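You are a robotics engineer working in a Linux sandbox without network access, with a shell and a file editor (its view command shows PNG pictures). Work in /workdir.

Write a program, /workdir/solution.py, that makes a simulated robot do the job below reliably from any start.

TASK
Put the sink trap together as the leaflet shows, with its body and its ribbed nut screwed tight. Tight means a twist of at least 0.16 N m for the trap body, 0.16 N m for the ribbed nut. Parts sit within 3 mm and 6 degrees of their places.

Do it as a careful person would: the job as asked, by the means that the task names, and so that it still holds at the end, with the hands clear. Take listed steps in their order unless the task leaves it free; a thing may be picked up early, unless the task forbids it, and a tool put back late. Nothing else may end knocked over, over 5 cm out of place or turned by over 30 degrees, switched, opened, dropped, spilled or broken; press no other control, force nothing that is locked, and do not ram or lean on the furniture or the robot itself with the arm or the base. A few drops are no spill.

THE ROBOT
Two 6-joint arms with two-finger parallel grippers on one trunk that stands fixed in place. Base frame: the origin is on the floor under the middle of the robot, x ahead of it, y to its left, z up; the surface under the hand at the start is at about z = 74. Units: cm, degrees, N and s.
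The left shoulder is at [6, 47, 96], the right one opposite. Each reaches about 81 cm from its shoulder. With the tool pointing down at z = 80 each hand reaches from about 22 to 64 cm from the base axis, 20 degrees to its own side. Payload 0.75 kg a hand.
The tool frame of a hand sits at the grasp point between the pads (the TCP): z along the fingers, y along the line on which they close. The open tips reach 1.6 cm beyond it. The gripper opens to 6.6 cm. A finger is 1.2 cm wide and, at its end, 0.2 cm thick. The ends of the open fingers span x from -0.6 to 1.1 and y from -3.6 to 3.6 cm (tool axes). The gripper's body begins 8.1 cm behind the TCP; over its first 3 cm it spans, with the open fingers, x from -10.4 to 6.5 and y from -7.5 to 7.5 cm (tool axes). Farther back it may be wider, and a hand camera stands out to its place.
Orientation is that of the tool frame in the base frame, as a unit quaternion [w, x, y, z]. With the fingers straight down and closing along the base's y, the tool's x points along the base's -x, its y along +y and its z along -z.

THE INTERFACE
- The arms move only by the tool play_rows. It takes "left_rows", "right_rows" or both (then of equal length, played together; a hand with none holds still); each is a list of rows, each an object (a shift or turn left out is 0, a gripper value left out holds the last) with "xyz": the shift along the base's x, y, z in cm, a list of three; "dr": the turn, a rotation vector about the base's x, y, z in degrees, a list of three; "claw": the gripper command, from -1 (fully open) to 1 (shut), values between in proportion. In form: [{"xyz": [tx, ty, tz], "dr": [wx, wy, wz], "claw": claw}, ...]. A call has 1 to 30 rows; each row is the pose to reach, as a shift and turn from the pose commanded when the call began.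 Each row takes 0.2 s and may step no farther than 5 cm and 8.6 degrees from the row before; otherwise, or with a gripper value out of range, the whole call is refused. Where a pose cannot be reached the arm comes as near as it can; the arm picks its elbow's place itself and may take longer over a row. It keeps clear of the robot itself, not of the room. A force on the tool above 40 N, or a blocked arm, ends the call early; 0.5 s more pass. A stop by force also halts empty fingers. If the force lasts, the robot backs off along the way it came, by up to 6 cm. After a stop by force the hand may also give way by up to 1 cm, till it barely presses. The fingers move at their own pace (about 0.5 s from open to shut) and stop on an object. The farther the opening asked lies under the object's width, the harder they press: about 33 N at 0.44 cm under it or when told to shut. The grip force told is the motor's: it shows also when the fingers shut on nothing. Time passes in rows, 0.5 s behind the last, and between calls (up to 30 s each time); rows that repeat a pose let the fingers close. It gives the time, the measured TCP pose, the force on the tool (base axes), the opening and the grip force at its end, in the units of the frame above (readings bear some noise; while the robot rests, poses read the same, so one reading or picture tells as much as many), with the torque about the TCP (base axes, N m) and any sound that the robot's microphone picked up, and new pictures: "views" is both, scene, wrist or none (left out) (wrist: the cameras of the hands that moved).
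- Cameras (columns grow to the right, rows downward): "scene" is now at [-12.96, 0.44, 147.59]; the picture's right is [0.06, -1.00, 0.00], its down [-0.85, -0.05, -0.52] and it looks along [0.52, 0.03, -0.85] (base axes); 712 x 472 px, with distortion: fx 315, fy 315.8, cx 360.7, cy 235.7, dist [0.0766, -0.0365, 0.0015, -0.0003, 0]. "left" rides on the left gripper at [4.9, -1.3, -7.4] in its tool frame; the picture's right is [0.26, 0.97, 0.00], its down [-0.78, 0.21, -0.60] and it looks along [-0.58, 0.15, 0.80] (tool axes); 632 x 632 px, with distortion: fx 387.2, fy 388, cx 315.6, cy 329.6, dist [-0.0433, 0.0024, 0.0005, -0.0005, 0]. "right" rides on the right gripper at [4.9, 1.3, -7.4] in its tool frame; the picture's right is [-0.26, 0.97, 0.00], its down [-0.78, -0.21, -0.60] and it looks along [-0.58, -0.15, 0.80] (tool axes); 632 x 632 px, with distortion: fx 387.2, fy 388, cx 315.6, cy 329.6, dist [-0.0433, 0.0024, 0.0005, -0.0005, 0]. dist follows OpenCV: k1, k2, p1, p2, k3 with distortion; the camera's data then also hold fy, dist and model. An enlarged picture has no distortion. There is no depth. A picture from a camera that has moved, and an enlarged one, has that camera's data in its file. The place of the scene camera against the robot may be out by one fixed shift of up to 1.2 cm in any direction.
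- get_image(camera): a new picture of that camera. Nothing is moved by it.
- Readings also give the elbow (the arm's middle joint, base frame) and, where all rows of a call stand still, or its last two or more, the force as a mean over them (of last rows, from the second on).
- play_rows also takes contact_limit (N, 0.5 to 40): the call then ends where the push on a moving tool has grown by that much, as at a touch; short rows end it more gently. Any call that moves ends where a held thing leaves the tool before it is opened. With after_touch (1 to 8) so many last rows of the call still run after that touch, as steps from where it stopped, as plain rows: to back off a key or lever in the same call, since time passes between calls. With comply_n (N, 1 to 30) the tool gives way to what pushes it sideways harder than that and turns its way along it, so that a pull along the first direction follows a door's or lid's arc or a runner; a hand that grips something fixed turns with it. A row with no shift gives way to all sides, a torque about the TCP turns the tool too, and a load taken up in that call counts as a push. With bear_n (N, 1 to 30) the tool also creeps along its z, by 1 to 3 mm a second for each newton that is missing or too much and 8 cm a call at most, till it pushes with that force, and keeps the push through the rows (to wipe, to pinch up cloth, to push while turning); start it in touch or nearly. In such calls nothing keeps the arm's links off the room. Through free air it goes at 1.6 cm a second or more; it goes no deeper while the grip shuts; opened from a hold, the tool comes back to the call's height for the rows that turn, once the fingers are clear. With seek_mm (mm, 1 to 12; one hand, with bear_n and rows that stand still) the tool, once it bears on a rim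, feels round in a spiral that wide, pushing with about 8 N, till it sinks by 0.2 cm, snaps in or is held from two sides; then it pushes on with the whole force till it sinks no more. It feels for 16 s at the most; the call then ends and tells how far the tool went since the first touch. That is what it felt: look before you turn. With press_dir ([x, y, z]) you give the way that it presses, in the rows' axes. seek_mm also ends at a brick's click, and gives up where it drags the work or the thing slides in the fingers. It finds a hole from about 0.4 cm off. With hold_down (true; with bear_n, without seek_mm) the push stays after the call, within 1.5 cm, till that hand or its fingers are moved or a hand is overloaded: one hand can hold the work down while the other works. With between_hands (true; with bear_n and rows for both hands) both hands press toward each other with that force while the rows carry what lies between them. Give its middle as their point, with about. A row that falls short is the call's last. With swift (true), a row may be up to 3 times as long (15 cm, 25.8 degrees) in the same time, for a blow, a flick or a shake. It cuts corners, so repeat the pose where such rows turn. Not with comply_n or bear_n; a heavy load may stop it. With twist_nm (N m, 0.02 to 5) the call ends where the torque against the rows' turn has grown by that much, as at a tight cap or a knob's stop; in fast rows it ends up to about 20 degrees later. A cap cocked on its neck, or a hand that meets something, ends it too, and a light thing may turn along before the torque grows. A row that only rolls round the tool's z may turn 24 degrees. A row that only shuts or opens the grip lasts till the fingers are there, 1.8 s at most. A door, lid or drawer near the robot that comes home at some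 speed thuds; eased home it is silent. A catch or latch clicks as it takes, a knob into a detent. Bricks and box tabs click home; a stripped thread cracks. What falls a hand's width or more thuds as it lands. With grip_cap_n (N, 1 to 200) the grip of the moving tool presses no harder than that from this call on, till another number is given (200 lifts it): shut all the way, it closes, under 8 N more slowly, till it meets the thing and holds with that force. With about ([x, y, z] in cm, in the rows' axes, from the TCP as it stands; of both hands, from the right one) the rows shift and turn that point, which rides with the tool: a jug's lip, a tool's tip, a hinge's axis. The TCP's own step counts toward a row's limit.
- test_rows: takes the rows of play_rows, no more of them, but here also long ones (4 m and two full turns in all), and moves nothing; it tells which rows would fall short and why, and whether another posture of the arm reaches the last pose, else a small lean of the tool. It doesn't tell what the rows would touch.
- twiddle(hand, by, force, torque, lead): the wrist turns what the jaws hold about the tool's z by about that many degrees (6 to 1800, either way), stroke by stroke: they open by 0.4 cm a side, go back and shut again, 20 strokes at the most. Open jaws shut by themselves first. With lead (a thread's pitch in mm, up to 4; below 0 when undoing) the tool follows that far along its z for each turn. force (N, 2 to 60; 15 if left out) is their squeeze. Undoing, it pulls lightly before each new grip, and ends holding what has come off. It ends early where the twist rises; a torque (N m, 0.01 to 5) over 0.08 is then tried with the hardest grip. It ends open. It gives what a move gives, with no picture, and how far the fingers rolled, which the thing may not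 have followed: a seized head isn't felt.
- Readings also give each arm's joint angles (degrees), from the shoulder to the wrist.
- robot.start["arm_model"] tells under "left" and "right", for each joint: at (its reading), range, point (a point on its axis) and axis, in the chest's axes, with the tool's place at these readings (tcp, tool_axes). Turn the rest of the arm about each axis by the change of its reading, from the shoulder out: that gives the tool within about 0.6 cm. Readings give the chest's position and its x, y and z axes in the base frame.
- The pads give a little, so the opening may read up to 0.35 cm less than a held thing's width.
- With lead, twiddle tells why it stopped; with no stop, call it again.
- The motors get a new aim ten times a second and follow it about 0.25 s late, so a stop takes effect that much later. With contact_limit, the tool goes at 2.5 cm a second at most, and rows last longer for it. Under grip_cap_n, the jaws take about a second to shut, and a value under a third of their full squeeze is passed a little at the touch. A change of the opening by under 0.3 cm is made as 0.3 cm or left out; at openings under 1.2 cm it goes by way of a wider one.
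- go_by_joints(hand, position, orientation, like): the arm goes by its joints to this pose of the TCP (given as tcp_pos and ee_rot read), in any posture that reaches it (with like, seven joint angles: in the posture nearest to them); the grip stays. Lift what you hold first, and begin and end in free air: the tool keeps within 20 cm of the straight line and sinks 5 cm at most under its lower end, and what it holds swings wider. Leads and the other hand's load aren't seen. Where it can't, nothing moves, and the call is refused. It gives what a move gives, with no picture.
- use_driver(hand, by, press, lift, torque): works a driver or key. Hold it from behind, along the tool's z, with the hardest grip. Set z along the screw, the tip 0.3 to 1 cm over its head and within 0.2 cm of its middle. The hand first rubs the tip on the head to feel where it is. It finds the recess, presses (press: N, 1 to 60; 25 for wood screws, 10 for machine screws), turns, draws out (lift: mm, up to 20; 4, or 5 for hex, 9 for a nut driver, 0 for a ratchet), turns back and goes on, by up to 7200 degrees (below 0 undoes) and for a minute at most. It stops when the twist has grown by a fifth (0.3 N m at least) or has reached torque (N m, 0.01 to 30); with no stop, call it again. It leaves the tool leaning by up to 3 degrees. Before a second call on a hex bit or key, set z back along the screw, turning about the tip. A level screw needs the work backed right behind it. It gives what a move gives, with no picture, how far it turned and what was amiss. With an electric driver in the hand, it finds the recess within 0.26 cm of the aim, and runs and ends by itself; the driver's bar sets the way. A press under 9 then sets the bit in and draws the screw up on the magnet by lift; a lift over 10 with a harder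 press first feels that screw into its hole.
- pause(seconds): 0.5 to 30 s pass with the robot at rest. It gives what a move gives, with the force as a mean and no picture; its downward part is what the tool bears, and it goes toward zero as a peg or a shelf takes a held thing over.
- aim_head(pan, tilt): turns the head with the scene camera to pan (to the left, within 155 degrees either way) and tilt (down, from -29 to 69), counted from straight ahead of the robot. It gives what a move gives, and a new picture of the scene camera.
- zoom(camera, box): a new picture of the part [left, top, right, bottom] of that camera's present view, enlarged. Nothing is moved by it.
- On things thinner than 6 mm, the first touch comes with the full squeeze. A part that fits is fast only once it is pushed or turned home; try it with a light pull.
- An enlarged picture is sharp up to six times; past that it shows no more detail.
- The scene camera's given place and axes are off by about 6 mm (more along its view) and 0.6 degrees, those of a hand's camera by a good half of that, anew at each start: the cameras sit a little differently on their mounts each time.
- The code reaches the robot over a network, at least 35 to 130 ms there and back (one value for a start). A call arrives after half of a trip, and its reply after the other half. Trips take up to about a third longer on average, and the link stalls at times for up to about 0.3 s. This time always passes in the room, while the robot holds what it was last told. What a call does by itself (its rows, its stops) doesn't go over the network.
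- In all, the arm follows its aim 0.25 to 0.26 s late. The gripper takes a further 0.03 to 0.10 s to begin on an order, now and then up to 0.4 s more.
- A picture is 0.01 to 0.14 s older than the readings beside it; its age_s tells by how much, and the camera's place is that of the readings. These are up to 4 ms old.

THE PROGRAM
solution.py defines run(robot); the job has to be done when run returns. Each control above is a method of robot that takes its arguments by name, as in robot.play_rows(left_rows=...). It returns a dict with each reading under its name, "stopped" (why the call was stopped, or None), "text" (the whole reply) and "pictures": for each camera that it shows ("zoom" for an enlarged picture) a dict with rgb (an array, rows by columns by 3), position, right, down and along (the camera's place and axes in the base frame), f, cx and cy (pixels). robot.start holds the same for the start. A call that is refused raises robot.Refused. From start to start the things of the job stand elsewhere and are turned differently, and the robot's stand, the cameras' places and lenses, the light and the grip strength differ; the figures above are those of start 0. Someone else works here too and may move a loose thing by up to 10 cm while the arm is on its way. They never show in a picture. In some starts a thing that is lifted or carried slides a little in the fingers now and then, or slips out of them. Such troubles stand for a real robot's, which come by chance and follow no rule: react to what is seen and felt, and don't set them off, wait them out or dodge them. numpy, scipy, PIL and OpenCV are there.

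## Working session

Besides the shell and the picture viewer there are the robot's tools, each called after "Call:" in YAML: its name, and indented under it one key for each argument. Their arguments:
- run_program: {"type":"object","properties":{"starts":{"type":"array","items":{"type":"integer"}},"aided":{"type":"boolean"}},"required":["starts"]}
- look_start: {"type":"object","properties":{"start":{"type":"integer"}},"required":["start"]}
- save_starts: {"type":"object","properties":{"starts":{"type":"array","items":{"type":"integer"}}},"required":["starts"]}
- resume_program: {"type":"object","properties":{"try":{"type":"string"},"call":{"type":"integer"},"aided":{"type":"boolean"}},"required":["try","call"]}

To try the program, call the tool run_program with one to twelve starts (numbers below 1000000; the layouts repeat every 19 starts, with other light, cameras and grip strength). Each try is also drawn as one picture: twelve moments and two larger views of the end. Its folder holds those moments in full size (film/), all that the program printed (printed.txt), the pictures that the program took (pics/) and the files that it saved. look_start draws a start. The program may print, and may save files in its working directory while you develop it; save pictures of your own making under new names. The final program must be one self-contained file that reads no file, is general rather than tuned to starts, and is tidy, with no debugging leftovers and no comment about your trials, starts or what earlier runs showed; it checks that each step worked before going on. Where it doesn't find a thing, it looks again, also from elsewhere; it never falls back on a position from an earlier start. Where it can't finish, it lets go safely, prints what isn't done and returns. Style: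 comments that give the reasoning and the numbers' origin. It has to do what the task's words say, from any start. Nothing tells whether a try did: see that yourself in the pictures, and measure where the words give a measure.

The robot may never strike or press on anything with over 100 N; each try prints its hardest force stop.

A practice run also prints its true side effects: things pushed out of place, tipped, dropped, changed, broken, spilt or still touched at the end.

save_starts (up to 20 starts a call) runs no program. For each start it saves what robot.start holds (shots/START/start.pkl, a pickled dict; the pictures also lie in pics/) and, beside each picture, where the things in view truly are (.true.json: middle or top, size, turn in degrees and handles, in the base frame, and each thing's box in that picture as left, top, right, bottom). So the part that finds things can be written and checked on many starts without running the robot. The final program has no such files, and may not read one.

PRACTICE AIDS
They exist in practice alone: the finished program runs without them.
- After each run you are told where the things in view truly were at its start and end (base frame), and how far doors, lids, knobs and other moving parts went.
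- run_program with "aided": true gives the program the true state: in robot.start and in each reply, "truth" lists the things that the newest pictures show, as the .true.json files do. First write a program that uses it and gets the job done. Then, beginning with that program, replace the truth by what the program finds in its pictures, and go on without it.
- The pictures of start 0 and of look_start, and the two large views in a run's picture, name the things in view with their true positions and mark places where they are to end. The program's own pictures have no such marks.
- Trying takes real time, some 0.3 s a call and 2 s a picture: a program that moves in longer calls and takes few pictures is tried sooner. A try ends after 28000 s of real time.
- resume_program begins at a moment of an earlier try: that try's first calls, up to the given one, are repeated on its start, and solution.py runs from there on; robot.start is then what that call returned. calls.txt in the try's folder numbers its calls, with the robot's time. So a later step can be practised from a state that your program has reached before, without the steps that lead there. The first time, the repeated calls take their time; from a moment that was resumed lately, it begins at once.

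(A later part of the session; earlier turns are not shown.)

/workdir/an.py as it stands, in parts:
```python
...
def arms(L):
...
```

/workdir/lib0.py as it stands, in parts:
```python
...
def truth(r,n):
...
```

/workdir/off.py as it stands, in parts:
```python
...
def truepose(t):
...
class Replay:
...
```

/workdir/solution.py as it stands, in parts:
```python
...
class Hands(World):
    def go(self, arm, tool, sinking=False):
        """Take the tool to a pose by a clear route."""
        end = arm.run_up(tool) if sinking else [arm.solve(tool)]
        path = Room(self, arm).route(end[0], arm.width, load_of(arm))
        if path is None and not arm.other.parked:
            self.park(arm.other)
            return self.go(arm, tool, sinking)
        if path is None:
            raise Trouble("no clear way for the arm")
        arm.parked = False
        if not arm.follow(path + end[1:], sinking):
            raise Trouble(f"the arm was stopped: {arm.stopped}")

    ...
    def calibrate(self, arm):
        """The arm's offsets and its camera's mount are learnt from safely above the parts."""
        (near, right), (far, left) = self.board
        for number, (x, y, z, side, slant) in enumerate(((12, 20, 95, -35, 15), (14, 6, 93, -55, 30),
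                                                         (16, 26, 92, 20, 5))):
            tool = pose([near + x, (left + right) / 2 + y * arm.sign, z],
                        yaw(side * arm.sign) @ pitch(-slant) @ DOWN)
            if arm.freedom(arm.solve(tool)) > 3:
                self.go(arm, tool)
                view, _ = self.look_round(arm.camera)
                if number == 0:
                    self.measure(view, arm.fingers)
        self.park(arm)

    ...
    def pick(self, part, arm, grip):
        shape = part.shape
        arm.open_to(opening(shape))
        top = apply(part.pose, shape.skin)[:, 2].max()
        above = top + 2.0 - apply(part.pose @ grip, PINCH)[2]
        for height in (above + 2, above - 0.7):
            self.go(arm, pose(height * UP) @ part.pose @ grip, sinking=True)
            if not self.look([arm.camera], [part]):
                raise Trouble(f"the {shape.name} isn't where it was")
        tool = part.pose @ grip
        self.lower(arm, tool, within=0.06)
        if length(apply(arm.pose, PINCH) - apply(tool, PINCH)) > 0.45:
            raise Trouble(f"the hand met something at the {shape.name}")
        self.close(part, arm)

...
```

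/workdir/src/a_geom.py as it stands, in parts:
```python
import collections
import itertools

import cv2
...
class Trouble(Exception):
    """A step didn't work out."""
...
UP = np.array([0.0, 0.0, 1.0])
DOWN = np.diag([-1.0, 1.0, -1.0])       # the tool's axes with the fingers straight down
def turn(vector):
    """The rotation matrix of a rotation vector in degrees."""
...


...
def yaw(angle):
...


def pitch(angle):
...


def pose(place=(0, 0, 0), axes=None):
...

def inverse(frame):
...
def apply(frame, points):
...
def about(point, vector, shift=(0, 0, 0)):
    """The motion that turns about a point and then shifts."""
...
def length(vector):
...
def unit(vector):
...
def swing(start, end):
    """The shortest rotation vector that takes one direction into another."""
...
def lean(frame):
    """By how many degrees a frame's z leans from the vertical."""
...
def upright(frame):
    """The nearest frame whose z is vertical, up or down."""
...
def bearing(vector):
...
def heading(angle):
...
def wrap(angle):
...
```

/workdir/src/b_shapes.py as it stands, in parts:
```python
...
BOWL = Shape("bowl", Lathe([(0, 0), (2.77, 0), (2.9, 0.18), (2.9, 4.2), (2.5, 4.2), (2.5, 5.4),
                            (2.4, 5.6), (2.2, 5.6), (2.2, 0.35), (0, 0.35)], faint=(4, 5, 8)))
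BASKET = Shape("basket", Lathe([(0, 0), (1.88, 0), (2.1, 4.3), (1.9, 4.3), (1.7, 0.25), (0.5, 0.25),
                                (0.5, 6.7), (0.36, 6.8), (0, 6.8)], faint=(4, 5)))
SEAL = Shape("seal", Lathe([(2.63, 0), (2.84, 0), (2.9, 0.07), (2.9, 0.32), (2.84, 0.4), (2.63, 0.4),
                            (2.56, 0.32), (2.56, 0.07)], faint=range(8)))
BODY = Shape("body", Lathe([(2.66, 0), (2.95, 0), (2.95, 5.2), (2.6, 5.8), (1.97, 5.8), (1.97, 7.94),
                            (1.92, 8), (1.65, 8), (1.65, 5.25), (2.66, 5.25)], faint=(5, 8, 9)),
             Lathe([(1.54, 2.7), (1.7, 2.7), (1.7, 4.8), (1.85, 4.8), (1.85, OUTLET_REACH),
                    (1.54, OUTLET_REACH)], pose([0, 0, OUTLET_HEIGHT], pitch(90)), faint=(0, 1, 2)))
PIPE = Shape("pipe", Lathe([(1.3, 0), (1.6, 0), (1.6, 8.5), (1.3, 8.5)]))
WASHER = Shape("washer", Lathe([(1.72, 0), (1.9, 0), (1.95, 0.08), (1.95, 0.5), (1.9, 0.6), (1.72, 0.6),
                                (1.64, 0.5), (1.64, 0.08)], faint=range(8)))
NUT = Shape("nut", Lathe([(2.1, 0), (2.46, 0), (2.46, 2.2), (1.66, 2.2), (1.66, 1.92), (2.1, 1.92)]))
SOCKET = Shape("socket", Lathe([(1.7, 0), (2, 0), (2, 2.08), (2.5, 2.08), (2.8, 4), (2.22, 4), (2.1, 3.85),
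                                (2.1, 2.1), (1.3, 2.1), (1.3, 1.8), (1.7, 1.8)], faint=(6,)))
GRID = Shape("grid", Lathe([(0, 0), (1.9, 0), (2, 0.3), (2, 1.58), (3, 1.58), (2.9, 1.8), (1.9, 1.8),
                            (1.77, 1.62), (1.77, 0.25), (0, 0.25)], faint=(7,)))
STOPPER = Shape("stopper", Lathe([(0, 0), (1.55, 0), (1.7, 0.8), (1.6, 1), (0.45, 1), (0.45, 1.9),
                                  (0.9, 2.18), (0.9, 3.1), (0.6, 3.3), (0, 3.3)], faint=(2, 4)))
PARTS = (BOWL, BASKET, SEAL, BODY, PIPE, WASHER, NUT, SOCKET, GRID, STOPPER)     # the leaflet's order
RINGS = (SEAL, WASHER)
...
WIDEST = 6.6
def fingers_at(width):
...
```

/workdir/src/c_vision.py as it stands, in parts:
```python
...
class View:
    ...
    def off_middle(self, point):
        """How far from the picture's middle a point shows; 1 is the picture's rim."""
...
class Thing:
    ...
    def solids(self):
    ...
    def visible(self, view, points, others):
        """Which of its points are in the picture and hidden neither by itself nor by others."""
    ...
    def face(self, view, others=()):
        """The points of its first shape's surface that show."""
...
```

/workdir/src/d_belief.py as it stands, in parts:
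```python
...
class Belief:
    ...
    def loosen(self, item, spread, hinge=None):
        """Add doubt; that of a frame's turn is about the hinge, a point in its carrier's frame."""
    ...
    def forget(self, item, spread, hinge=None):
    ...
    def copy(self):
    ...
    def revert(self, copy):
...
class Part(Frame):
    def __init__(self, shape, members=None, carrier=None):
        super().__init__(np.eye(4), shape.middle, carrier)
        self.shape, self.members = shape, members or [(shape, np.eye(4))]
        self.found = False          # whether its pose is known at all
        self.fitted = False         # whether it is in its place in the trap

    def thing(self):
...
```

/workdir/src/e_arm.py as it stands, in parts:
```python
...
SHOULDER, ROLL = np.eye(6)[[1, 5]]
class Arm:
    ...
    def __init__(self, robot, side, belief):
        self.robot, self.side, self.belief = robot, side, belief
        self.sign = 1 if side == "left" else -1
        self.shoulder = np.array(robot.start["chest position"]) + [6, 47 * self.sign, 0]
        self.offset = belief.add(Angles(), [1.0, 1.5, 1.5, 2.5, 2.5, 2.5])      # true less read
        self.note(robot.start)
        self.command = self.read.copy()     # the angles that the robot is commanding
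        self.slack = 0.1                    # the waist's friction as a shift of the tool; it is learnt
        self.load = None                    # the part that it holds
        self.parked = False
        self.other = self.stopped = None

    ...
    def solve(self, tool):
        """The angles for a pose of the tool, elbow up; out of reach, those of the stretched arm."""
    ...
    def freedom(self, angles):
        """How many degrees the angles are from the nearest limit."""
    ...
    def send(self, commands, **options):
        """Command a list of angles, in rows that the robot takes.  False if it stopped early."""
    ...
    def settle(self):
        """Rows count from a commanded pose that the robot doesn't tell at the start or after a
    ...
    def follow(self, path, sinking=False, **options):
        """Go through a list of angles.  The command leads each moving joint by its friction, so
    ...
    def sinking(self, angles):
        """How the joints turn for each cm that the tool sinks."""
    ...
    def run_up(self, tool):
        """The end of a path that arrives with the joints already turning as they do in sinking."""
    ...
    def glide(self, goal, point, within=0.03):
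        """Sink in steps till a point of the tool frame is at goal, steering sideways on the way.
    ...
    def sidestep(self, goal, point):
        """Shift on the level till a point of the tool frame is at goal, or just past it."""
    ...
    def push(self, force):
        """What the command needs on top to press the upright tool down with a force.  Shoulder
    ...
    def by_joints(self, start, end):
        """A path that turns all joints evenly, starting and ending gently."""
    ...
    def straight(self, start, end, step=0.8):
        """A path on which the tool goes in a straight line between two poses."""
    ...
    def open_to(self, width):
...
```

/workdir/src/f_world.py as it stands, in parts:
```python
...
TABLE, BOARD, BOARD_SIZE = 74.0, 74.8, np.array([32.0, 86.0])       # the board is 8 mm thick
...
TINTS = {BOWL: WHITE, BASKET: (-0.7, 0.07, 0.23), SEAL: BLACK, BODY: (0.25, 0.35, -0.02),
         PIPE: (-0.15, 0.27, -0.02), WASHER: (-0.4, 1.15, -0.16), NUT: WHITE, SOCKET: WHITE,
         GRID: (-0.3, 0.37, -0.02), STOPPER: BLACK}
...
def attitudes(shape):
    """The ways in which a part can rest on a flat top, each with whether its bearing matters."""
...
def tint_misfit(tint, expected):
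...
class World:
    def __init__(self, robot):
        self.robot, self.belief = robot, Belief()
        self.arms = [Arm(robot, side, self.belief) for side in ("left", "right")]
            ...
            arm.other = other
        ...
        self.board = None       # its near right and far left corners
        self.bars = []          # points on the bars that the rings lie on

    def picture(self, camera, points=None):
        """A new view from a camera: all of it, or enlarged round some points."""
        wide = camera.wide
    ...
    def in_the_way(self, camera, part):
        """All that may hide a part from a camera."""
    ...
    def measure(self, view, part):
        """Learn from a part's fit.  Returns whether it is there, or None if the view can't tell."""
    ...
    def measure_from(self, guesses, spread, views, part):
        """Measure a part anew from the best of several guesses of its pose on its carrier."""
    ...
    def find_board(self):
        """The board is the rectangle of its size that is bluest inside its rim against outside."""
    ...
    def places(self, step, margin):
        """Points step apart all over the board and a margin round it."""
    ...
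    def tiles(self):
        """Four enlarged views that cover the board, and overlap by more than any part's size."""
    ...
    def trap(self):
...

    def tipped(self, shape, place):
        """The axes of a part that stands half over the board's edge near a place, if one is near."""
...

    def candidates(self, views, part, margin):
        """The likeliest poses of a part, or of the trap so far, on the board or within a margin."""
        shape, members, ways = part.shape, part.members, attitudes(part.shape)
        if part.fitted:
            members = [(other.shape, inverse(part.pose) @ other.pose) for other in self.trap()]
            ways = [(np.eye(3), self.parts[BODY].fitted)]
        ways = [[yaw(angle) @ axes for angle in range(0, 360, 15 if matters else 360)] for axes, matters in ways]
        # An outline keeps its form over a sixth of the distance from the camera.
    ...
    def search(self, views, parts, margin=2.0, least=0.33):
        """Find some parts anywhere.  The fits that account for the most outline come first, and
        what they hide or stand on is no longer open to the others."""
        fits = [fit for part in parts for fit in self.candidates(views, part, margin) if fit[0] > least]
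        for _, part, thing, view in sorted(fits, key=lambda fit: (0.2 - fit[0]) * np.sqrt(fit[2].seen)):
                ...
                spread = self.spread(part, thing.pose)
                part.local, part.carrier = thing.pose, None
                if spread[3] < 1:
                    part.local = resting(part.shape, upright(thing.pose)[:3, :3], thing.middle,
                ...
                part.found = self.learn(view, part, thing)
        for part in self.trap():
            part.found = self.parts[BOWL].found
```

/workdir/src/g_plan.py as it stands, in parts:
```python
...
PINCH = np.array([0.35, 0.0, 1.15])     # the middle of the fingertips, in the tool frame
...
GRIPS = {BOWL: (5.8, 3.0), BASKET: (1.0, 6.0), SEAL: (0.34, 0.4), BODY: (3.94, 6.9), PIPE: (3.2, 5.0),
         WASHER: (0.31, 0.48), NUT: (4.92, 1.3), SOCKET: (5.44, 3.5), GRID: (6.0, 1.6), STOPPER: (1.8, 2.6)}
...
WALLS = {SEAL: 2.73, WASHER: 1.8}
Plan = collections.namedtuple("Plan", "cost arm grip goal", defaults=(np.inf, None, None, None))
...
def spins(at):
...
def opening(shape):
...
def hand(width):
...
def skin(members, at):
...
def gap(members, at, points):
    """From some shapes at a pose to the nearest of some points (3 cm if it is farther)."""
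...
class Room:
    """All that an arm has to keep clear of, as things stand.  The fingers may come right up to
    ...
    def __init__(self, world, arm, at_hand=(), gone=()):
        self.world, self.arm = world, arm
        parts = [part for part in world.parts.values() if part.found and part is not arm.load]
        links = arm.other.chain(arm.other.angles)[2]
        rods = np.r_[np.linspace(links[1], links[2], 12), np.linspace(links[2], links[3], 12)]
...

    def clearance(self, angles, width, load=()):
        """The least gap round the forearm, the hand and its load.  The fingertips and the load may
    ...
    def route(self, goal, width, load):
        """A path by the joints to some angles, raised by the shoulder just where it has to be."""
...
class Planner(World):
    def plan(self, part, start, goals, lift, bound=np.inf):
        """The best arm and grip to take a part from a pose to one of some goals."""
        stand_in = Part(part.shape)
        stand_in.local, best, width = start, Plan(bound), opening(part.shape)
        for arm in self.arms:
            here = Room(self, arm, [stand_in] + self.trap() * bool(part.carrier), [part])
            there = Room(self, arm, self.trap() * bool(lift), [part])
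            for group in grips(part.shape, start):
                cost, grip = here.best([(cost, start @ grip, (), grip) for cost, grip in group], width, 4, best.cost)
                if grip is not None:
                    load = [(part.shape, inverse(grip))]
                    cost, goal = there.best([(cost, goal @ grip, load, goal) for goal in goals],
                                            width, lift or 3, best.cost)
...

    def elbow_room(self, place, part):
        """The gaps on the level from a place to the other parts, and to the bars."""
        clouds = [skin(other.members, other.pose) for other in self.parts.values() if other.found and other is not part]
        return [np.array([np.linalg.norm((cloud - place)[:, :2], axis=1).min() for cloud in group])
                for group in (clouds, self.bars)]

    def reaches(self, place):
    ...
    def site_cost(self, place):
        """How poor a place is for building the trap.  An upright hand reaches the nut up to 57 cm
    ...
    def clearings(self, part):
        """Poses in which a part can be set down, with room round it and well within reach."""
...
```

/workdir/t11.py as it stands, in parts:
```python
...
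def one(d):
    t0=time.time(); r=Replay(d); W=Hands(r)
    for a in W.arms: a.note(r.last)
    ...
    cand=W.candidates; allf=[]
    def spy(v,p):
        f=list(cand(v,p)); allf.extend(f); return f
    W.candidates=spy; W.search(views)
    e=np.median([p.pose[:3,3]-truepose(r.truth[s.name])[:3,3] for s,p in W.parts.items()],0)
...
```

```bash
cd /workdir && cat > src/h_hands.py <<'E'


# ------------------------------------------------------------------------------------------
# Handling: looking, picking up and putting down.
# ------------------------------------------------------------------------------------------
# How far things may have strayed since they were last seen, the likely case first: a part on the
# board, and one in the fingers (it slides along the pads, and turns about the line between them).
NUDGES = ([0.05, 0.05, 0.01, 0.1, 0.1, 0.5], [0.6, 0.6, 0.3, 4, 4, 8])
SLIDES = ([0.08, 0.01, 0.08, 0.3, 1.5, 0.3], [0.5, 0.05, 0.5, 3, 10, 3])


def corners(points, margin):
    return np.array(list(itertools.product(*zip(points.min(0) - margin, points.max(0) + margin))))


def fits_width(arm, shape):
    """Are the fingers shut on this part?  The pads give by up to 0.35 cm."""
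    return max(GRIPS[shape][0] - 0.5, 0.06) < arm.width < GRIPS[shape][0] + 0.3


class Hands(Planner):
    def load_of(self, arm):
        return [(shape, arm.load.local @ at) for shape, at in self.riders(arm.load)] if arm.load else []

    def move(self, arm, path, sinking=False):
        arm.parked = False
        if not arm.follow(path, sinking):
            raise Trouble(f"the {arm.side} arm was stopped ({arm.stopped})")

    def go(self, arm, tool, sinking=False):
        """Take the tool to a pose by a clear route."""
        end = arm.run_up(tool) if sinking else [arm.solve(tool)]
        if arm.freedom(end[-1]) < -4:
            raise Trouble("a pose is out of reach")
        path = Room(self, arm).route(end[0], arm.width, self.load_of(arm))
        if path is not None:
            self.move(arm, path + end[1:], sinking)
        elif arm.other.parked or arm.other.load:
            raise Trouble("there is no clear way for the arm")
        else:
            self.park(arm.other)
            self.go(arm, tool, sinking)

    def park(self, arm):
        if not arm.parked:
            self.go(arm, arm.parking)
            arm.parked = True

    def withdraw(self, arm, height=None):
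        """Rise straight up: by a height, or till the hand and its load are over all beside them."""
        if height is None:
            lowest = skin(fingers_at(arm.width) + self.load_of(arm), arm.pose)[:, 2].min()
            points = Room(self, arm).points
            beside = points[np.linalg.norm((points - apply(arm.pose, PINCH))[:, :2], axis=1) < 4.5]
            height = np.clip(beside[:, 2].max(initial=0) + 1.2 - lowest, 2, 11)
        self.move(arm, arm.straight(arm.pose, pose(height * UP) @ arm.pose))

    def observe_from(self, arm, point):
        """Put an idle hand's camera where it sees a point from the side, as nearly across the other
        camera's view as may be.  A hand that turns over the point sweeps a circle of 13 cm."""
        room, choices = Room(self, arm), []
        # The point is to show 10 degrees under the picture's middle, below the fingers.
        sight = arm.camera.local[:3, :3] @ unit([0, 0.18, 1])
        for side, slant, far in itertools.product(range(-45, 46, 15), (10, 20, 30, 40), (28, 32, 36)):
            axes = yaw(bearing(point - arm.shoulder) + side) @ pitch(-slant) @ DOWN
            tool = pose(point - axes @ (sight * far + arm.camera.local[:3, 3]), axes)
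            apart = abs(wrap(bearing(axes @ sight) - bearing(point - arm.other.camera.pose[:3, 3])))
            choices.append((abs(apart - 90) / 30 + (40 - slant) / 20 + far / 10 + 0.3 * room.cost(tool), tool))
        for cost, tool in sorted(choices, key=lambda choice: choice[0]):
            if (cost < np.inf and room.clearance(arm.solve(tool), arm.width) > 2.5
                    and np.linalg.norm((skin(hand(arm.width), tool) - point)[:, :2], axis=1).min() > 14.5):
                self.go(arm, tool)
                return True
        return False

    def sight(self, views, part, spreads, hinge=None):
        """Measure a part, granting it ever more freedom till it is seen."""
        for spread in spreads:
            self.belief.loosen(part, spread, hinge)
            if any([self.measure(view, part) for view in views]):
                return True
        return False

    def look_round(self, view):
        """Measure all that stands well inside a view, the nearest first.  Returns who wasn't there.
        While the arm's errors are large a wrong first fit would spoil all the others, so it is
        taken back unless most of them bear it out."""
        middles = {part: apply(part.pose, part.pivot) for part in self.parts.values() if part.found and not part.carrier}
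        parts = sorted((part for part in middles if view.off_middle(middles[part]) < 0.9),
                       key=lambda part: length(middles[part] - view.place))
        before = self.belief.copy()
        for first in range(len(parts)):
            there = {part: self.measure(view, part) for part in parts[first:] + parts[:first]}
            absent = [part for part in parts if there[part] is False]
            if sum(map(bool, there.values())) > len(absent):
                return [part for part in absent if length(middles[part] - view.place) < 35]
            self.belief.revert(before)
        return []

    def calibrate(self, arm):
        """The arm's offsets and its camera's mount are learnt from safely above the parts."""
        (near, right), (_, left) = self.board
        arm.open_to(WIDEST)
        self.measure(self.picture(arm.camera), arm.fingers)
        for x, y, z, side, slant in ((12, 20, 95, -35, 15), (14, 6, 93, -55, 30), (16, 26, 92, 20, 5)):
            tool = pose([near + x, (left + right) / 2 + y * arm.sign, z], yaw(side * arm.sign) @ pitch(-slant) @ DOWN)
            if arm.freedom(arm.solve(tool)) > 3:
                self.go(arm, tool)
                view = self.picture(arm.camera)
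                self.look_round(view)
                self.measure(view, arm.fingers)
        self.park(arm)

    def missing(self):
        return [part for part in self.parts.values() if not part.found and not part.carrier]

    def survey(self):
        """With the arms out of the way, see that each thing is where it was, and find what isn't."""
        for arm in self.arms:
            self.park(arm)
        views = self.tiles()
        for part in self.parts.values():
            if part.found and not part.carrier:
                self.belief.loosen(part, [0.1, 0.1, 0, 0, 0, 0])
                there = self.measure(min(views, key=lambda view: view.off_middle(part.pose[:3, 3])), part)
                # What only a hand's camera could make out isn't expected to show from here.
                part.found = there is not False or part.finder is not self.scene
        self.search(views, self.missing())

    def comb(self, part):
        """Search for a part with the hands' cameras, over the board and the table round it."""
        x, y = self.board.mean(0)
        for arm in sorted(self.arms, key=lambda arm: length(arm.shoulder - part.pose[:3, 3])):
            for aside in (12, 34):
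                if not part.found and self.observe_from(arm, np.array([x, y + aside * arm.sign, BOARD])):
                    view = self.picture(arm.camera)
                    for other in self.look_round(view):
                        other.found = other.fitted
                    self.search([view], self.missing(), margin=12, least=0.45)
            self.park(arm)
        if not part.found:
            self.search(self.tiles(), [part], margin=12)

    def pick(self, part, plan):
        """Look from a little way back and from just above, sink round the part, shut and lift."""
        arm, shape = plan.arm, part.shape
        arm.open_to(opening(shape))
        for back, over in ((5, 2.5), (0, 1.3)):
            tool = part.pose @ plan.grip @ pose([0, 0, -back])
            points = apply(part.pose, shape.skin)
            self.go(arm, pose(max(points[:, 2].max() + over - apply(tool, PINCH)[2], 0) * UP) @ tool, sinking=True)
            if not self.sight([self.picture(arm.camera, corners(points, 1 + back / 5))], part, NUDGES):
                part.found, part.carrier = False, None
                raise Trouble(f"the {shape.name} isn't where it was")
        mark = apply(part.pose @ plan.grip, PINCH)
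        arm.glide(mark, PINCH, within=0.06)
        if length(apply(arm.pose, PINCH) - mark) > 0.5:
            raise Trouble(f"the hand met something at the {shape.name}")
        self.close(arm, part)
        self.withdraw(arm)
        if not self.watch(arm, [arm.camera]):
            raise Trouble(f"the {shape.name} isn't seen in the fingers")

    def close(self, arm, part):
        arm.open_to(0.0)
        if not fits_width(arm, part.shape):
            raise Trouble(f"the fingers didn't get the {part.shape.name}")
        # The fingers centre the part, and a ring's far side tips up by some 5 degrees.
        local = inverse(arm.pose) @ part.pose
        aside = apply(local, GRIPS[part.shape][1] * UP)[1]
        local[1, 3] += np.sign(aside) * WALLS.get(part.shape, 0) - aside
        spread = [0.15, 0.05, 0.15, 1.5, 2.5, 1.5]
        if part.shape in RINGS:
            local, spread = about(PINCH, [-5 * np.sign(aside), 0, 0]) @ local, [0.15, 0.05, 0.1, 4, 3, 3]
        part.local, part.carrier, arm.load = local, arm, part
        self.belief.forget(part, spread, PINCH)

    def watch(self, arm, cameras, points=()):
        """Measure the load.  Returns the views, which also show some points, if it was seen."""
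        part = arm.load
        if not fits_width(arm, part.shape):
            raise Trouble(f"the {part.shape.name} slipped out of the fingers")
        region = np.array([*corners(apply(part.pose, part.shape.skin), 0.7), *points])
        views = [self.picture(camera, region) for camera in cameras]
        return views if self.sight(views, part, SLIDES, PINCH) else None

    def release(self, arm, support=None):
        part, at = arm.load, arm.load.pose
        arm.open_to(opening(part.shape))
        part.local = inverse(support.pose) @ at if support else at
        part.carrier, arm.load = support, None
        self.belief.forget(part, [0.2, 0.2, 0.1, 2, 2, 3])

    def put_down(self, arm, goal):
        """Set the load down on the board, by touch."""
        part = arm.load
        self.go(arm, pose(3 * UP) @ goal @ inverse(part.local), sinking=True)
        seen = self.watch(arm, [arm.camera])
        tool = goal @ inverse(part.local)
        self.move(arm, arm.run_up(pose(2 * UP) @ tool), sinking=True)
        arm.glide(apply(tool, PINCH) - (0.15 if seen else 1.0) * UP, PINCH, within=0.2)
        self.release(arm)
        part.local = pose((part.pose[:3, 3] - goal[:3, 3]) * [1, 1, 0]) @ goal
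        self.belief.forget(part, [0.3, 0.3, *self.spread(part, goal)[2:5], 5])
        self.withdraw(arm)
        part.found = self.sight([self.picture(arm.camera)], part, NUDGES)

    def shift(self, part, plan):
        if not plan.arm:
            raise Trouble(f"there is no way to move the {part.shape.name}")
        self.pick(part, plan)
        self.put_down(plan.arm, plan.goal)

    def put_away(self, arm):
        """Set the load down wherever the grip that the hand has allows."""
        part, room, load = arm.load, Room(self, arm), self.load_of(arm)
        choices = [(cost, goal @ inverse(part.local), load, goal) for cost, goals in self.clearings(part)
                   for goal in goals]
        _, goal = room.best(choices, opening(part.shape), 3)
        if goal is None:
            raise Trouble(f"there is no place for the {part.shape.name}")
        self.put_down(arm, goal)

    def free(self, arm, anywhere):
        """Get a hand empty and clear after a mishap; if need be it sets its load down where it is."""
        arm.settle()
        part = arm.load
        if part and fits_width(arm, part.shape):
            if not anywhere:
                self.withdraw(arm)
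                return self.put_away(arm)
            arm.glide(apply(arm.pose, PINCH) * [1, 1, 0] + TABLE * UP, PINCH, within=0.5)
        if part:
            self.release(arm)
            part.found = False
        if not arm.parked:
            arm.open_to(arm.width + 2)
            self.withdraw(arm)
E
cat > src/i_job.py <<'E'


# ------------------------------------------------------------------------------------------
# The job.
# ------------------------------------------------------------------------------------------
# What each part goes onto, and the heights on that at which it enters and comes to rest.
JOINTS = {BASKET: (BOWL, 5.6, 0.35), SEAL: (BOWL, 5.6, 4.2), BODY: (BOWL, 5.6, 5.5), PIPE: (BODY, 8.0, 5.8),
          WASHER: (PIPE, 8.5, 2.2), NUT: (PIPE, 6.58, 1.9), SOCKET: (PIPE, 8.5, 6.7),
          GRID: (SOCKET, 4.0, 2.42), STOPPER: (GRID, 1.8, 0.25)}
THREADS, PITCH = {BODY: 0.9, NUT: 0.9}, 0.3     # how far the screwed parts sink, and in one turn
TUBES = {SEAL: 2.5, WASHER: 1.6}                # the radius of what each ring goes over
# The task asks for 0.16 N m.  The roll joint's own friction adds up to 0.05 to the reading, and
# its noise is some 0.02, so a reading of 0.25 is safely tight, and 0.34 is aimed at.
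TIGHT, FIRM = 0.25, 0.34
STROKE = 300        # degrees; the roll joint has 344
TRIES = 8           # for each step; setting a part down to take it anew is one of them


def seat_of(part):
    """The place on its support nearest to where a part is; a screwed one may be on its way down."""
    rest = JOINTS[part.shape][2]
    height = np.clip(part.local[2, 3], rest - THREADS.get(part.shape, 0), rest)
    return pose(height * UP, yaw(bearing(part.local[:3, 0])))


class Job(Hands):
    def support(self, part):
        return self.parts[JOINTS[part.shape][0]]

    def top(self):
        """The point on the trap's axis that is level with its highest part."""
        height = max(apply(part.pose, part.shape.height * UP)[2] for part in self.trap())
        return np.r_[self.parts[BOWL].pose[:2, 3], height]

    def cameras(self, arm):
        return [arm.camera, self.scene if arm.other.parked else arm.other.camera]

    def prepare(self):
        for arm in self.arms:
            arm.settle()
            self.move(arm, arm.by_joints(arm.angles, arm.solve(arm.parking)))
            arm.parked = True
        self.find_board()
        self.survey()
        # Each ring lies on two bars that run along x, 1 cm past it on either side.
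        self.bars = [self.parts[ring].pose[:3, 3] + [(x * (ring.radius + 1), y * ring.radius, -0.1)
                                                     for x in np.linspace(-1, 1, 9) for y in (-0.42, 0.42)]
                     for ring in RINGS if self.parts[ring].found]
        for arm in self.arms:
            self.calibrate(arm)
        self.prepared = True

    def stand(self, bowl):
        """The trap is built where both hands reach it and have room; the bowl is taken there."""
        self.site = bowl.pose[:3, 3]
        best = min(self.places(1.0, -5), key=self.site_cost)
        # Moving it is worth a small gain at first, and only a large one once it is loaded.
        if lean(bowl.pose) > 3 or self.site_cost(self.site) > self.site_cost(best) + (4 if bowl.fitted else 0.7):
            self.site, bowl.fitted = best, len(self.trap()) > 1
            goals = spins(pose(best))
            plan = self.plan(bowl, bowl.pose, goals, 0)
            return self.shift(bowl, plan if plan.arm else self.relay(bowl, goals))
        bowl.fitted = True

    def add(self, part):
        """Take a part to the trap, by way of the board if no one grip serves at both ends."""
        support, (_, entry, rest) = self.support(part), JOINTS[part.shape]
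        goals = spins(upright(support.pose) @ pose((entry + 0.7 if part.shape in RINGS else rest) * UP))
        lift = self.top()[2] + 2 - goals[0][2, 3]
        if part.shape is PIPE and lean(part.pose) > 45 and part.pose[0, 2] > 0:     # its ends are alike
            part.local = part.local @ pose(PIPE.height * UP, pitch(180))
        plan = self.plan(part, part.pose, goals, lift)
        # A cost of 6 is a grip with 6 mm of room, or at the limit of a joint and rolled as well.
        relay = self.relay(part, goals, lift, plan.cost - 2) if plan.cost > 6 else Plan()
        if relay.arm or not plan.arm:
            return self.shift(part, relay)
        arm = plan.arm
        self.pick(part, plan)
        self.go(arm, pose(lift * UP) @ plan.goal @ inverse(part.local), sinking=True)
        self.observe_from(arm.other, apply(support.pose, support.shape.height * UP))
        (self.hook if part.shape in RINGS else self.insert)(arm, plan.goal)
        self.release(arm, support)
        self.withdraw(arm)
        self.inspect(part, self.cameras(arm))
        if not part.fitted:
            raise Trouble(f"the {part.shape.name} isn't in its place")

    def sight_support(self, views, support):
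        """The trap is loose on the board and its upper parts have play, so a touch shifts them."""
        bowl = self.parts[BOWL]
        for share in (1, 5):
            self.belief.loosen(bowl, [0.07 * share, 0.07 * share, 0, 0, 0, 0])
            if self.sight(views, support, [[0.01, 0.01, 0.01, 0.4 * share, 0.4 * share, 0]], support.local[:3, 3]):
                return True
        return False

    def aim(self, arm):
        """Measure the load against the mouth of its support, with both hands' cameras."""
        part, support = arm.load, self.support(arm.load)
        points = apply(support.pose, support.shape.skin)
        views = self.watch(arm, self.cameras(arm), corners(points[points[:, 2] > points[:, 2].max() - 6], 0.5))
        if not views or not self.sight_support(views, support):
            raise Trouble(f"the {part.shape.name} isn't seen over the {support.shape.name}")

    def insert(self, arm, goal):
        """Lower the load into its support.  The tightest fits have 0.5 mm of play, so it may land
        on the rim; then it goes up and tries again, later on a little off the measured axis."""
        part, support, (_, entry, rest) = arm.load, self.support(arm.load), JOINTS[arm.load.shape]

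        def mark(height):
            return apply(support.pose, height * UP) + aside

        def sink(height, **options):
            return arm.glide(mark(height), part.local[:3, 3], **options)
        self.aim(arm)
        for aside in [0, 0, *(0.07 * heading(angle) for angle in range(0, 1000, 144))]:
            axes = turn(swing(goal[:3, 2], support.pose[:3, 2])) @ goal[:3, :3]
            self.move(arm, arm.run_up(pose(mark(entry + 1.3), axes) @ inverse(part.local)), sinking=True)
            sink(entry + 0.25)
            self.aim(arm)
            depth = max(entry - 0.6, rest)
            sink(depth)
            if part.pose[2, 3] < mark(depth)[2] + 0.25:
                # It is only let down, not pressed: the loose trap would rock.
                return sink(rest + 0.1, within=0.1)
        raise Trouble(f"the {part.shape.name} doesn't go in")

    def hook_pose(self, arm, goal):
        """The tool's pose in which a ring, tilted by 8 degrees, has its far side down behind the
        tube and the fingertips just over the rim.  Also that side's inner edge in the tool frame,
        and the way from it to the fingers, which is across the arm."""
        ring = arm.load
        rim = apply(self.support(ring).pose, JOINTS[ring.shape][1] * UP)
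        pinched = unit(apply(inverse(ring.local), PINCH) * [1, 1, 0])
        way = np.cross(UP, heading(bearing(rim - arm.shoulder)))
        way *= np.sign(way @ goal[:3, :3] @ pinched)
        tool = pose(axes=turn(8 * np.cross(way, UP)) @ yaw(bearing(way) - bearing(pinched))) @ inverse(ring.local)
        edge = apply(ring.local, -ring.shape.solids[0].start[:, 0].min() * pinched)
        shift = rim - TUBES[ring.shape] * way - apply(tool, edge)
        shift[2] = rim[2] + 0.15 - skin(fingers_at(arm.width), tool)[:, 2].min()
        return pose(shift) @ tool, edge, way

    def hook(self, arm, goal):
        """A ring can't be lowered over its tube with a finger inside it.  Its far side is hooked
        behind the tube and drawn snug, which centres it; let go, it drops round the tube."""
        for height in (2.5, 1.3):
            self.aim(arm)
            tool, edge, way = self.hook_pose(arm, goal)
            self.move(arm, arm.straight(arm.pose, pose(height * UP - 0.3 * way) @ tool)[:-1]
                      + arm.run_up(pose(height * UP - 0.3 * way) @ tool), sinking=True)
        arm.glide(apply(tool, edge) - 0.3 * way + 0.05 * UP, edge, within=0.08)
        arm.sidestep(apply(tool, edge) + 0.08 * way, edge)

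    def has_its_tint(self, views, ring):
        """A ring's outline is much like that of what it lies against, so its colour has to tell."""
        support, expected = self.support(ring), np.subtract(TINTS[ring.shape], TINTS[JOINTS[ring.shape][0]])
        wall = apply(ring.pose, [ring.shape.radius * heading(angle) + ring.shape.middle for angle in range(0, 360, 10)])
        for view in views:
            shown = wall[ring.thing().visible(view, wall, self.in_the_way(view.camera, ring))]
            behind = support.thing().face(view, self.in_the_way(view.camera, support))
            if len(shown) > 3 and len(behind) > 3:
                tint = view.tint(shown) - view.tint(behind)
                if tint_misfit(tint, expected) < tint_misfit(tint, 0):
                    return True
        return False

    def inspect(self, part, cameras):
        """See whether a part is in its place on the trap, somewhere else on it, or not there."""
        support, (_, entry, rest) = self.support(part), JOINTS[part.shape]
        if part.carrier is not support:
            part.local, part.carrier = pose(rest * UP), support
        seat, part.found = seat_of(part), True
        perches = [pose((height - seat[2, 3]) * UP) @ seat for height in np.arange(rest + 0.5, entry + 0.7, 0.6)]
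        perches += [about(height * UP, 15 * heading(angle), (height - seat[2, 3]) * UP) @ seat
                    for height in (entry, entry + 0.6) for angle in range(0, 360, 60)]
        region = corners(np.concatenate([skin(part.members, support.pose @ at) for at in (seat, perches[0], perches[-1])]
                                        + [apply(support.pose, support.shape.skin)]), 0.5)
        views = [self.picture(camera, region) for camera in cameras]
        part.local = seat
        self.sight_support(views, support)
        part.found = any(self.measure_from(guesses, spread, views, part)
                         and (part.shape not in RINGS or self.has_its_tint(views, part))
                         for guesses, spread in (([seat], [0.06, 0.06, 0.15, 1.5, 1.5, 6]),
                                                 (perches, [0.25, 0.25, 0.3, 5, 5, 10])))
        # The task allows 3 mm and 6 degrees; the rest is left for the measurement.
        miss = inverse(seat_of(part)) @ part.local
        part.fitted = part.found and length(miss[:3, 3]) < 0.25 and lean(miss) < 4.5
        if not part.found:
            part.carrier = None

    def review(self, part):
        """After a mishap: has the part got onto the trap, and are the ones before it still on?"""
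        cameras = [arm.camera for arm in self.arms if self.observe_from(arm, self.top() - 3 * UP)] or [self.scene]
        earlier = [other for other in self.trap()[:0:-1] if other is not part]
        for other in [part] * bool(part.carrier or not part.found) + earlier:
            if not other.tight:
                self.inspect(other, cameras)
            if other.fitted:
                break
        for arm in self.arms:
            self.park(arm)

    def screw(self, part):
        """Turn a part down its thread, stroke by stroke, with the tool upright on its axis."""
        arm = self.arms[np.argmin(self.reaches(part.pose[:3, 3]))]
        tips, home = PINCH * UP, JOINTS[part.shape][2] - THREADS[part.shape]

        def over(height, way=1):
            tool = pose(apply(part.pose, GRIPS[part.shape][1] * UP) + height * UP + tips, DOWN)
            return tool @ pose(axes=yaw(-way * STROKE / 2 - arm.solve(tool)[5] + arm.offset.value[5]))
        arm.open_to(opening(part.shape))
        self.go(arm, over(3))
        self.observe_from(arm.other, apply(part.pose, part.pivot))
        twist = 0.0
        for _ in range(8):      # three turns make four strokes
            self.inspect(part, self.cameras(arm))
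            if not part.fitted:
                raise Trouble(f"the {part.shape.name} isn't on its thread")
            if twist > TIGHT and part.local[2, 3] < home + 0.2:
                break
            way = -1 if twist > TIGHT else 1        # one that binds before it is down is cocked
            self.go(arm, over(2, way), sinking=True)
            arm.glide(apply(over(0, way), tips), tips)
            twist = self.stroke(arm, part, way)
            self.withdraw(arm, 2.6)
        else:
            raise Trouble(f"the {part.shape.name} doesn't get tight")
        part.tight = twist
        # At the last the whole trap turns on the board, and the outlet with it.
        body = self.parts[BODY]
        views = [self.picture(camera, corners(apply(body.pose, BODY.centre)[None], 8)) for camera in self.cameras(arm)]
        self.measure_from([seat_of(body) @ pose(axes=yaw(angle)) for angle in range(-90, 21, 15)],
                          [0.05, 0.05, 0.05, 0.3, 0.3, 6], views, body)
        self.withdraw(arm)

    def stroke(self, arm, part, way):
        """Grip, turn once and let go.  Returns the twist if the thread came to its end, else 0.
        No hand fits under this one to hold the bowl; pressed down with 18 N, its rubber foot
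        holds about 0.25 N m, and then slips, so that the thread can't be overtightened."""
        arm.open_to(0.0)
        if not fits_width(arm, part.shape):
            raise Trouble(f"the fingers didn't get the {part.shape.name}")
        start, twist = arm.read[5], 0.0
        step = way * STROKE / 5 * (ROLL + PITCH / 360 * arm.sinking(arm.angles))
        arm.send([arm.command + arm.push(18)] * 2)
        for _ in range(5):
            turned = arm.send([arm.command + step] * 2, twist_nm=0.25 if way > 0 else 0.5)
            if not turned or arm.twist > 0.2:
                twist = self.tighten(arm) if way > 0 else 0.0
                break
        arm.settle()
        arm.open_to(opening(part.shape))
        angle = arm.read[5] - start
        part.local = part.local @ pose(-angle / 360 * PITCH * UP, yaw(-angle))
        self.belief.loosen(self.parts[BOWL], [0.2, 0.2, 0, 0, 0, 0])
        return twist

    def tighten(self, arm):
        """Press harder, but well under the stop at 40 N, and wind the twist up by the degree;
        the roll joint gives 0.18 N m for each degree by which it is held back."""
        arm.settle()
        arm.send([arm.command + arm.push(24)] * 2)
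        twists = [0.0]
        while len(twists) < 12 and twists[-1] < FIRM and arm.send([arm.command + ROLL] * 3):
            twists.append(arm.twist)
        return float(np.mean(sorted(twists)[-2:]))

    def left_to_do(self):
        """The steps that remain, in the leaflet's order, as (name, method, part)."""
        bowl = self.parts[BOWL]
        steps = [("stand the bowl", self.stand, bowl)] * (not bowl.fitted or length(bowl.pose[:3, 3] - self.site) > 3)
        for shape in PARTS[1:]:
            part = self.parts[shape]
            steps += [(f"fit the {shape.name}", self.add, part)] * (not part.fitted)
            steps += [(f"screw the {shape.name} tight", self.screw, part)] * (shape in THREADS and not part.tight)
        return steps

    def advance(self, troubled):
        """Look at how things stand, and do the next step."""
        if not self.prepared:
            return self.prepare()
        for part in self.trap()[1:]:        # what the touches of the last step taught is stale
            part.local = seat_of(part)
            self.belief.forget(part, [0.02, 0.02, 0.02, 0.7, 0.7, 3], part.local[:3, 3])
        self.survey()
        bowl, part = self.parts[BOWL], self.left_to_do()[0][2]
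        if troubled and part is not bowl and bowl.found:
            self.review(part)
        for _, step, part in self.left_to_do()[:1]:
            for needed in (bowl, part):
                if not needed.found:
                    self.comb(needed)
                if not needed.found:
                    raise Trouble(f"the {needed.shape.name} isn't to be found")
            # A part that stands within 2 cm of the trap would soon be out of the hands' reach.
            for other in self.parts.values() if part is not bowl else ():
                if (other.found and not other.carrier and other not in (part, bowl) and not other.shifted
                        and gap([(BOWL, np.eye(4))], bowl.pose, skin(other.members, other.pose)) < 2):
                    other.shifted = True
                    return self.shift(other, self.relay(other))
            step(part)

    def recover(self):
        for arm in self.arms:
            for anywhere in (False, False, True):
                with contextlib.suppress(Trouble):
                    self.free(arm, anywhere)
                    break

    def work(self):
        tries, troubled = collections.Counter(), False
        while self.left_to_do() and tries[name := self.left_to_do()[0][0]] < TRIES:
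            tries[name] += 1
            try:
                self.advance(troubled)
                troubled = False
            except Trouble as trouble:
                print(f"To {name}: {trouble}.")
                troubled = True
                if self.board is not None:
                    self.recover()
        for arm in self.arms if self.board is not None else ():
            with contextlib.suppress(Trouble):
                self.park(arm)


def run(robot):
    job = Job(robot)
    job.work()
    if job.left_to_do():
        print("Not done:", ", ".join(name for name, _, _ in job.left_to_do()) + ".")
    else:
        print("The trap is together; the twists read", ", ".join(
            f"{job.parts[shape].tight:.2f} N m at the {shape.name}" for shape in THREADS) + ".")
E
python3 - <<'E'
p='/workdir/src/a_geom.py'; s=open(p).read()
s=s.replace("import collections\n","import collections\nimport contextlib\n"); open(p,'w').write(s)
p='/workdir/src/d_belief.py'; s=open(p).read()
s=s.replace('''        self.fitted = False         # whether it is in its place in the trap
''','''        self.finder = None          # the camera that found it
        self.shifted = False        # whether it has been moved out of the way
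        self.fitted = False         # whether it is in its place in the trap
        self.tight = 0.0            # the twist with which it is screwed down
'''); open(p,'w').write(s)
p='/workdir/src/e_arm.py'; s=open(p).read()
s=s.replace('''        self.parked = False
''','''        self.parking = pose([30, 38 * self.sign, 107], DOWN)     # hides none of the board
        self.parked = False
'''); open(p,'w').write(s)
p='/workdir/src/f_world.py'; s=open(p).read()
s=s.replace('''        self.bars = []          # points on the bars that the rings lie on
''','''        self.bars = []          # points on the bars that the rings lie on
        self.site = None        # where the trap is built
        self.prepared = False   # whether the arms' errors have been learnt
''')
s=s.replace('''    def tipped(self''','''    def with_riders(self, part):
        """A part, and for the bowl all that is fitted to it."""
        return self.trap() if part.shape is BOWL and part.fitted else [part]

    def riders(self, part):
        return [(other.shape, inverse(part.pose) @ other.pose) for other in self.with_riders(part)]

    def tipped(self''')
s=s.replace('''        shape, members, ways = part.shape, part.members, attitudes(part.shape)
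        if part.fitted:
            members = [(other.shape, inverse(part.pose) @ other.pose) for other in self.trap()]
            ways = [(np.eye(3), self.parts[BODY].fitted)]
''','''        shape, members = part.shape, self.riders(part)
        ways = [(np.eye(3), self.parts[BODY].fitted)] if len(members) > 1 else attitudes(shape)
''')
s=s.replace('''        fits = [fit for part in parts''','''        for part in self.trap():
            part.found = self.parts[BOWL].found
        fits = [fit for part in parts''')
s=s.replace('''                part.local, part.carrier = thing.pose, None
''','''                part.local, part.finder = thing.pose, view.camera
''')
open(p,'w').write(s)
p='/workdir/src/g_plan.py'; s=open(p).read()
s=s.replace('''        parts = [part for part in world.parts.values() if part.found and part is not arm.load]
''','''        held = world.with_riders(arm.load) if arm.load else []
        parts = [part for part in world.parts.values() if (part.found or part.fitted) and part not in held]
''')
s=s.replace('''        stand_in = Part(part.shape)
        stand_in.local, best, width = start, Plan(bound), opening(part.shape)
        for arm in self.arms:
            here = Room(self, arm, [stand_in] + self.trap() * bool(part.carrier), [part])
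            there = Room(self, arm, self.trap() * bool(lift), [part])
''','''        stand_in, gone = Part(part.shape, self.riders(part)), self.with_riders(part)
        stand_in.local, best, width = start, Plan(bound), opening(part.shape)
        for arm in self.arms:
            here = Room(self, arm, [stand_in] + self.trap() * bool(part.carrier), gone)
            there = Room(self, arm, self.trap() * bool(lift), gone)
''')
s=s.replace('''                    load = [(part.shape, inverse(grip))]
''','''                    load = [(shape, inverse(grip) @ at) for shape, at in stand_in.members]
''')
s=s.replace('''        """The best arm and grip to take a part from a pose to one of some goals."""''','''        """The best arm and grip to take a part from a pose to one of some goals: on the board, or
        on the trap, coming down from lift cm above."""''')
s=s.replace('''        clouds = [skin(other.members, other.pose) for other in self.parts.values() if other.found and other is not part]
''','''        clouds = [skin(other.members, other.pose) for other in self.parts.values()
                  if other.found and other not in self.with_riders(part)]
''')
open(p,'w').write(s)
E
sed -i 's/W=Hands(r)/W=Job(r)/; s/def spy(v,p):/def spy(v,p,m):/; s/f=list(cand(v,p))/f=list(cand(v,p,m))/; s/W.search(views)/W.search(views,W.missing())/' t11.py
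export OMP_NUM_THREADS=1 OPENBLAS_NUM_THREADS=1; time python3 t11.py
```

```text
start38 20s [0. 1.] bow 76/40 bas 64/30 sea 85/24 bod 64/29 pip 59/53 was 68/0 nut 73/45 soc 60/37 gri 69/40 sto 74/46
start39 19s [-0.5 -1.5] bow 77/43 bas 56/35 sea 84/14 bod 72/40 pip 64/47 was 66/0 nut 76/57 soc 69/43 gri 55/45 sto 74/16
start40 20s [-0.5  0. ] bow 73/39 bas 57/30 sea 93/33 bod 49/30 pip 54/61 was 73/0 nut 65/46 soc 61/32 gri 55/36 sto 79/17
start41 20s [ 2. -1.] bow 63/44 **bas 62/61 sea 86/34 bod 46/32 pip 70/56 was 61/0 nut 64/59 soc 62/26 gri 65/43 sto 69/28
start42 23s [0.5 0. ] bow 67/41 bas 57/29 sea 85/14 bod 56/48 pip 63/36 was 71/0 nut 59/55 soc 66/37 gri 55/29 sto 62/29
start43 24s [ 0.5 -2. ] bow 68/39 bas 62/31 sea 82/33 bod 51/20 pip 66/59 was 63/0 nut 73/38 soc 66/28 gri 68/34 sto 68/39
start44 23s [-0.5 -1.5] bow 75/33 bas 60/37 sea 86/26 bod 65/50 pip 64/43 was 64/0 nut 70/40 soc 70/40 gri 66/31 sto 71/21
start45 23s [0.5 2. ] bow 75/34 bas 62/41 sea 86/24 bod 44/54 pip 73/51 was 66/0 nut 72/48 soc 67/44 gri 60/43 sto 68/45
start46 25s [ 1.  -0.5] bow 76/46 bas 67/57 sea 90/42 bod 67/56 pip 74/48 was 63/0 nut 73/44 soc 72/43 gri 68/36 sto 75/54
start47 25s [-1.  -0.5] bow 80/46 bas 55/36 sea 89/0 bod 52/44 pip 62/52 was 69/0 nut 79/38 soc 69/34 gri 59/31 sto 77/46
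real	2m16.787s
user	3m37.660s
sys	0m0.911s
```

```bash
cd /workdir && cat > t12.py <<'E'
exec(open('off.py').read())
for n,s in ((41,BASKET),(46,BASKET),(45,BODY),(40,PIPE),(42,NUT)):
    r=Replay(f'runs/038_start{n}'); W=Job(r); W.find_board(); views=W.tiles(); T=truepose(r.truth[s.name]); p=W.parts[s]
    fs=sorted(W.candidates(views,p,2),key=lambda f:(0.2-f[0])*np.sqrt(f[2].seen))
    print(n,s.name,T[:3,3],*['\n   %.2f %.2f %.0f -> %.2f %s %d'%(f[0],f[2].match,f[2].seen,(f[0]-.2)*f[2].seen**.5,f[2].pose[:3,3].round(1).tolist(),round(lean(f[2].pose))) for f in fs[:5]])
E
export OMP_NUM_THREADS=1 OPENBLAS_NUM_THREADS=1; python3 t12.py
```

```text
41 basket [52.8  3.8 74.8] 
   0.62 0.67 49 -> 2.96 [55.1, 3.4, 74.8] 0 
   0.62 0.67 49 -> 2.96 [55.1, 3.4, 74.8] 0 
   0.62 0.67 49 -> 2.96 [55.1, 3.4, 74.8] 0 
   0.62 0.67 49 -> 2.96 [55.1, 3.4, 74.8] 0 
   0.61 0.67 29 -> 2.23 [53.0, 3.3, 77.0] 92
46 basket [55.6 32.2 74.8] 
   0.67 0.69 48 -> 3.27 [56.8, 32.3, 74.0] 2 
   0.67 0.69 48 -> 3.27 [56.8, 32.3, 74.0] 2 
   0.67 0.69 48 -> 3.27 [56.8, 32.3, 74.0] 2 
   0.58 0.70 48 -> 2.62 [57.0, 32.4, 73.8] 2 
   0.58 0.70 48 -> 2.62 [57.0, 32.4, 73.8] 2
45 body [47.06 37.69 77.67] 
   0.44 0.49 78 -> 2.15 [47.5, 39.2, 77.7] 90 
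   0.44 0.49 78 -> 2.15 [47.5, 39.2, 77.7] 90 
   0.54 0.58 39 -> 2.11 [58.2, -17.2, 77.7] 92 
   0.43 0.47 76 -> 2.01 [47.5, 39.2, 77.7] 90 
   0.39 0.44 46 -> 1.29 [58.1, -9.2, 78.2] 89
40 pipe [56.2 -3.  74.8] 
   0.54 0.55 37 -> 2.05 [55.7, -3.4, 74.8] 0 
   0.54 0.55 37 -> 2.05 [55.7, -3.4, 74.8] 0 
   0.57 0.64 25 -> 1.88 [23.9, -2.4, 75.9] 90 
   0.57 0.64 25 -> 1.88 [23.9, 6.1, 76.0] 90 
   0.55 0.64 25 -> 1.78 [23.9, -3.2, 76.0] 90
42 nut [ 44.  -41.9  73.7] 
   0.59 0.63 42 -> 2.51 [44.9, -42.0, 74.4] 20 
   0.59 0.63 42 -> 2.51 [44.9, -42.0, 74.4] 20 
   0.55 0.65 26 -> 1.78 [63.7, -6.3, 77.3] 92 
   0.38 0.41 48 -> 1.23 [54.0, -27.7, 74.8] 0 
   0.42 0.47 27 -> 1.15 [63.9, -22.0, 77.3] 90
```

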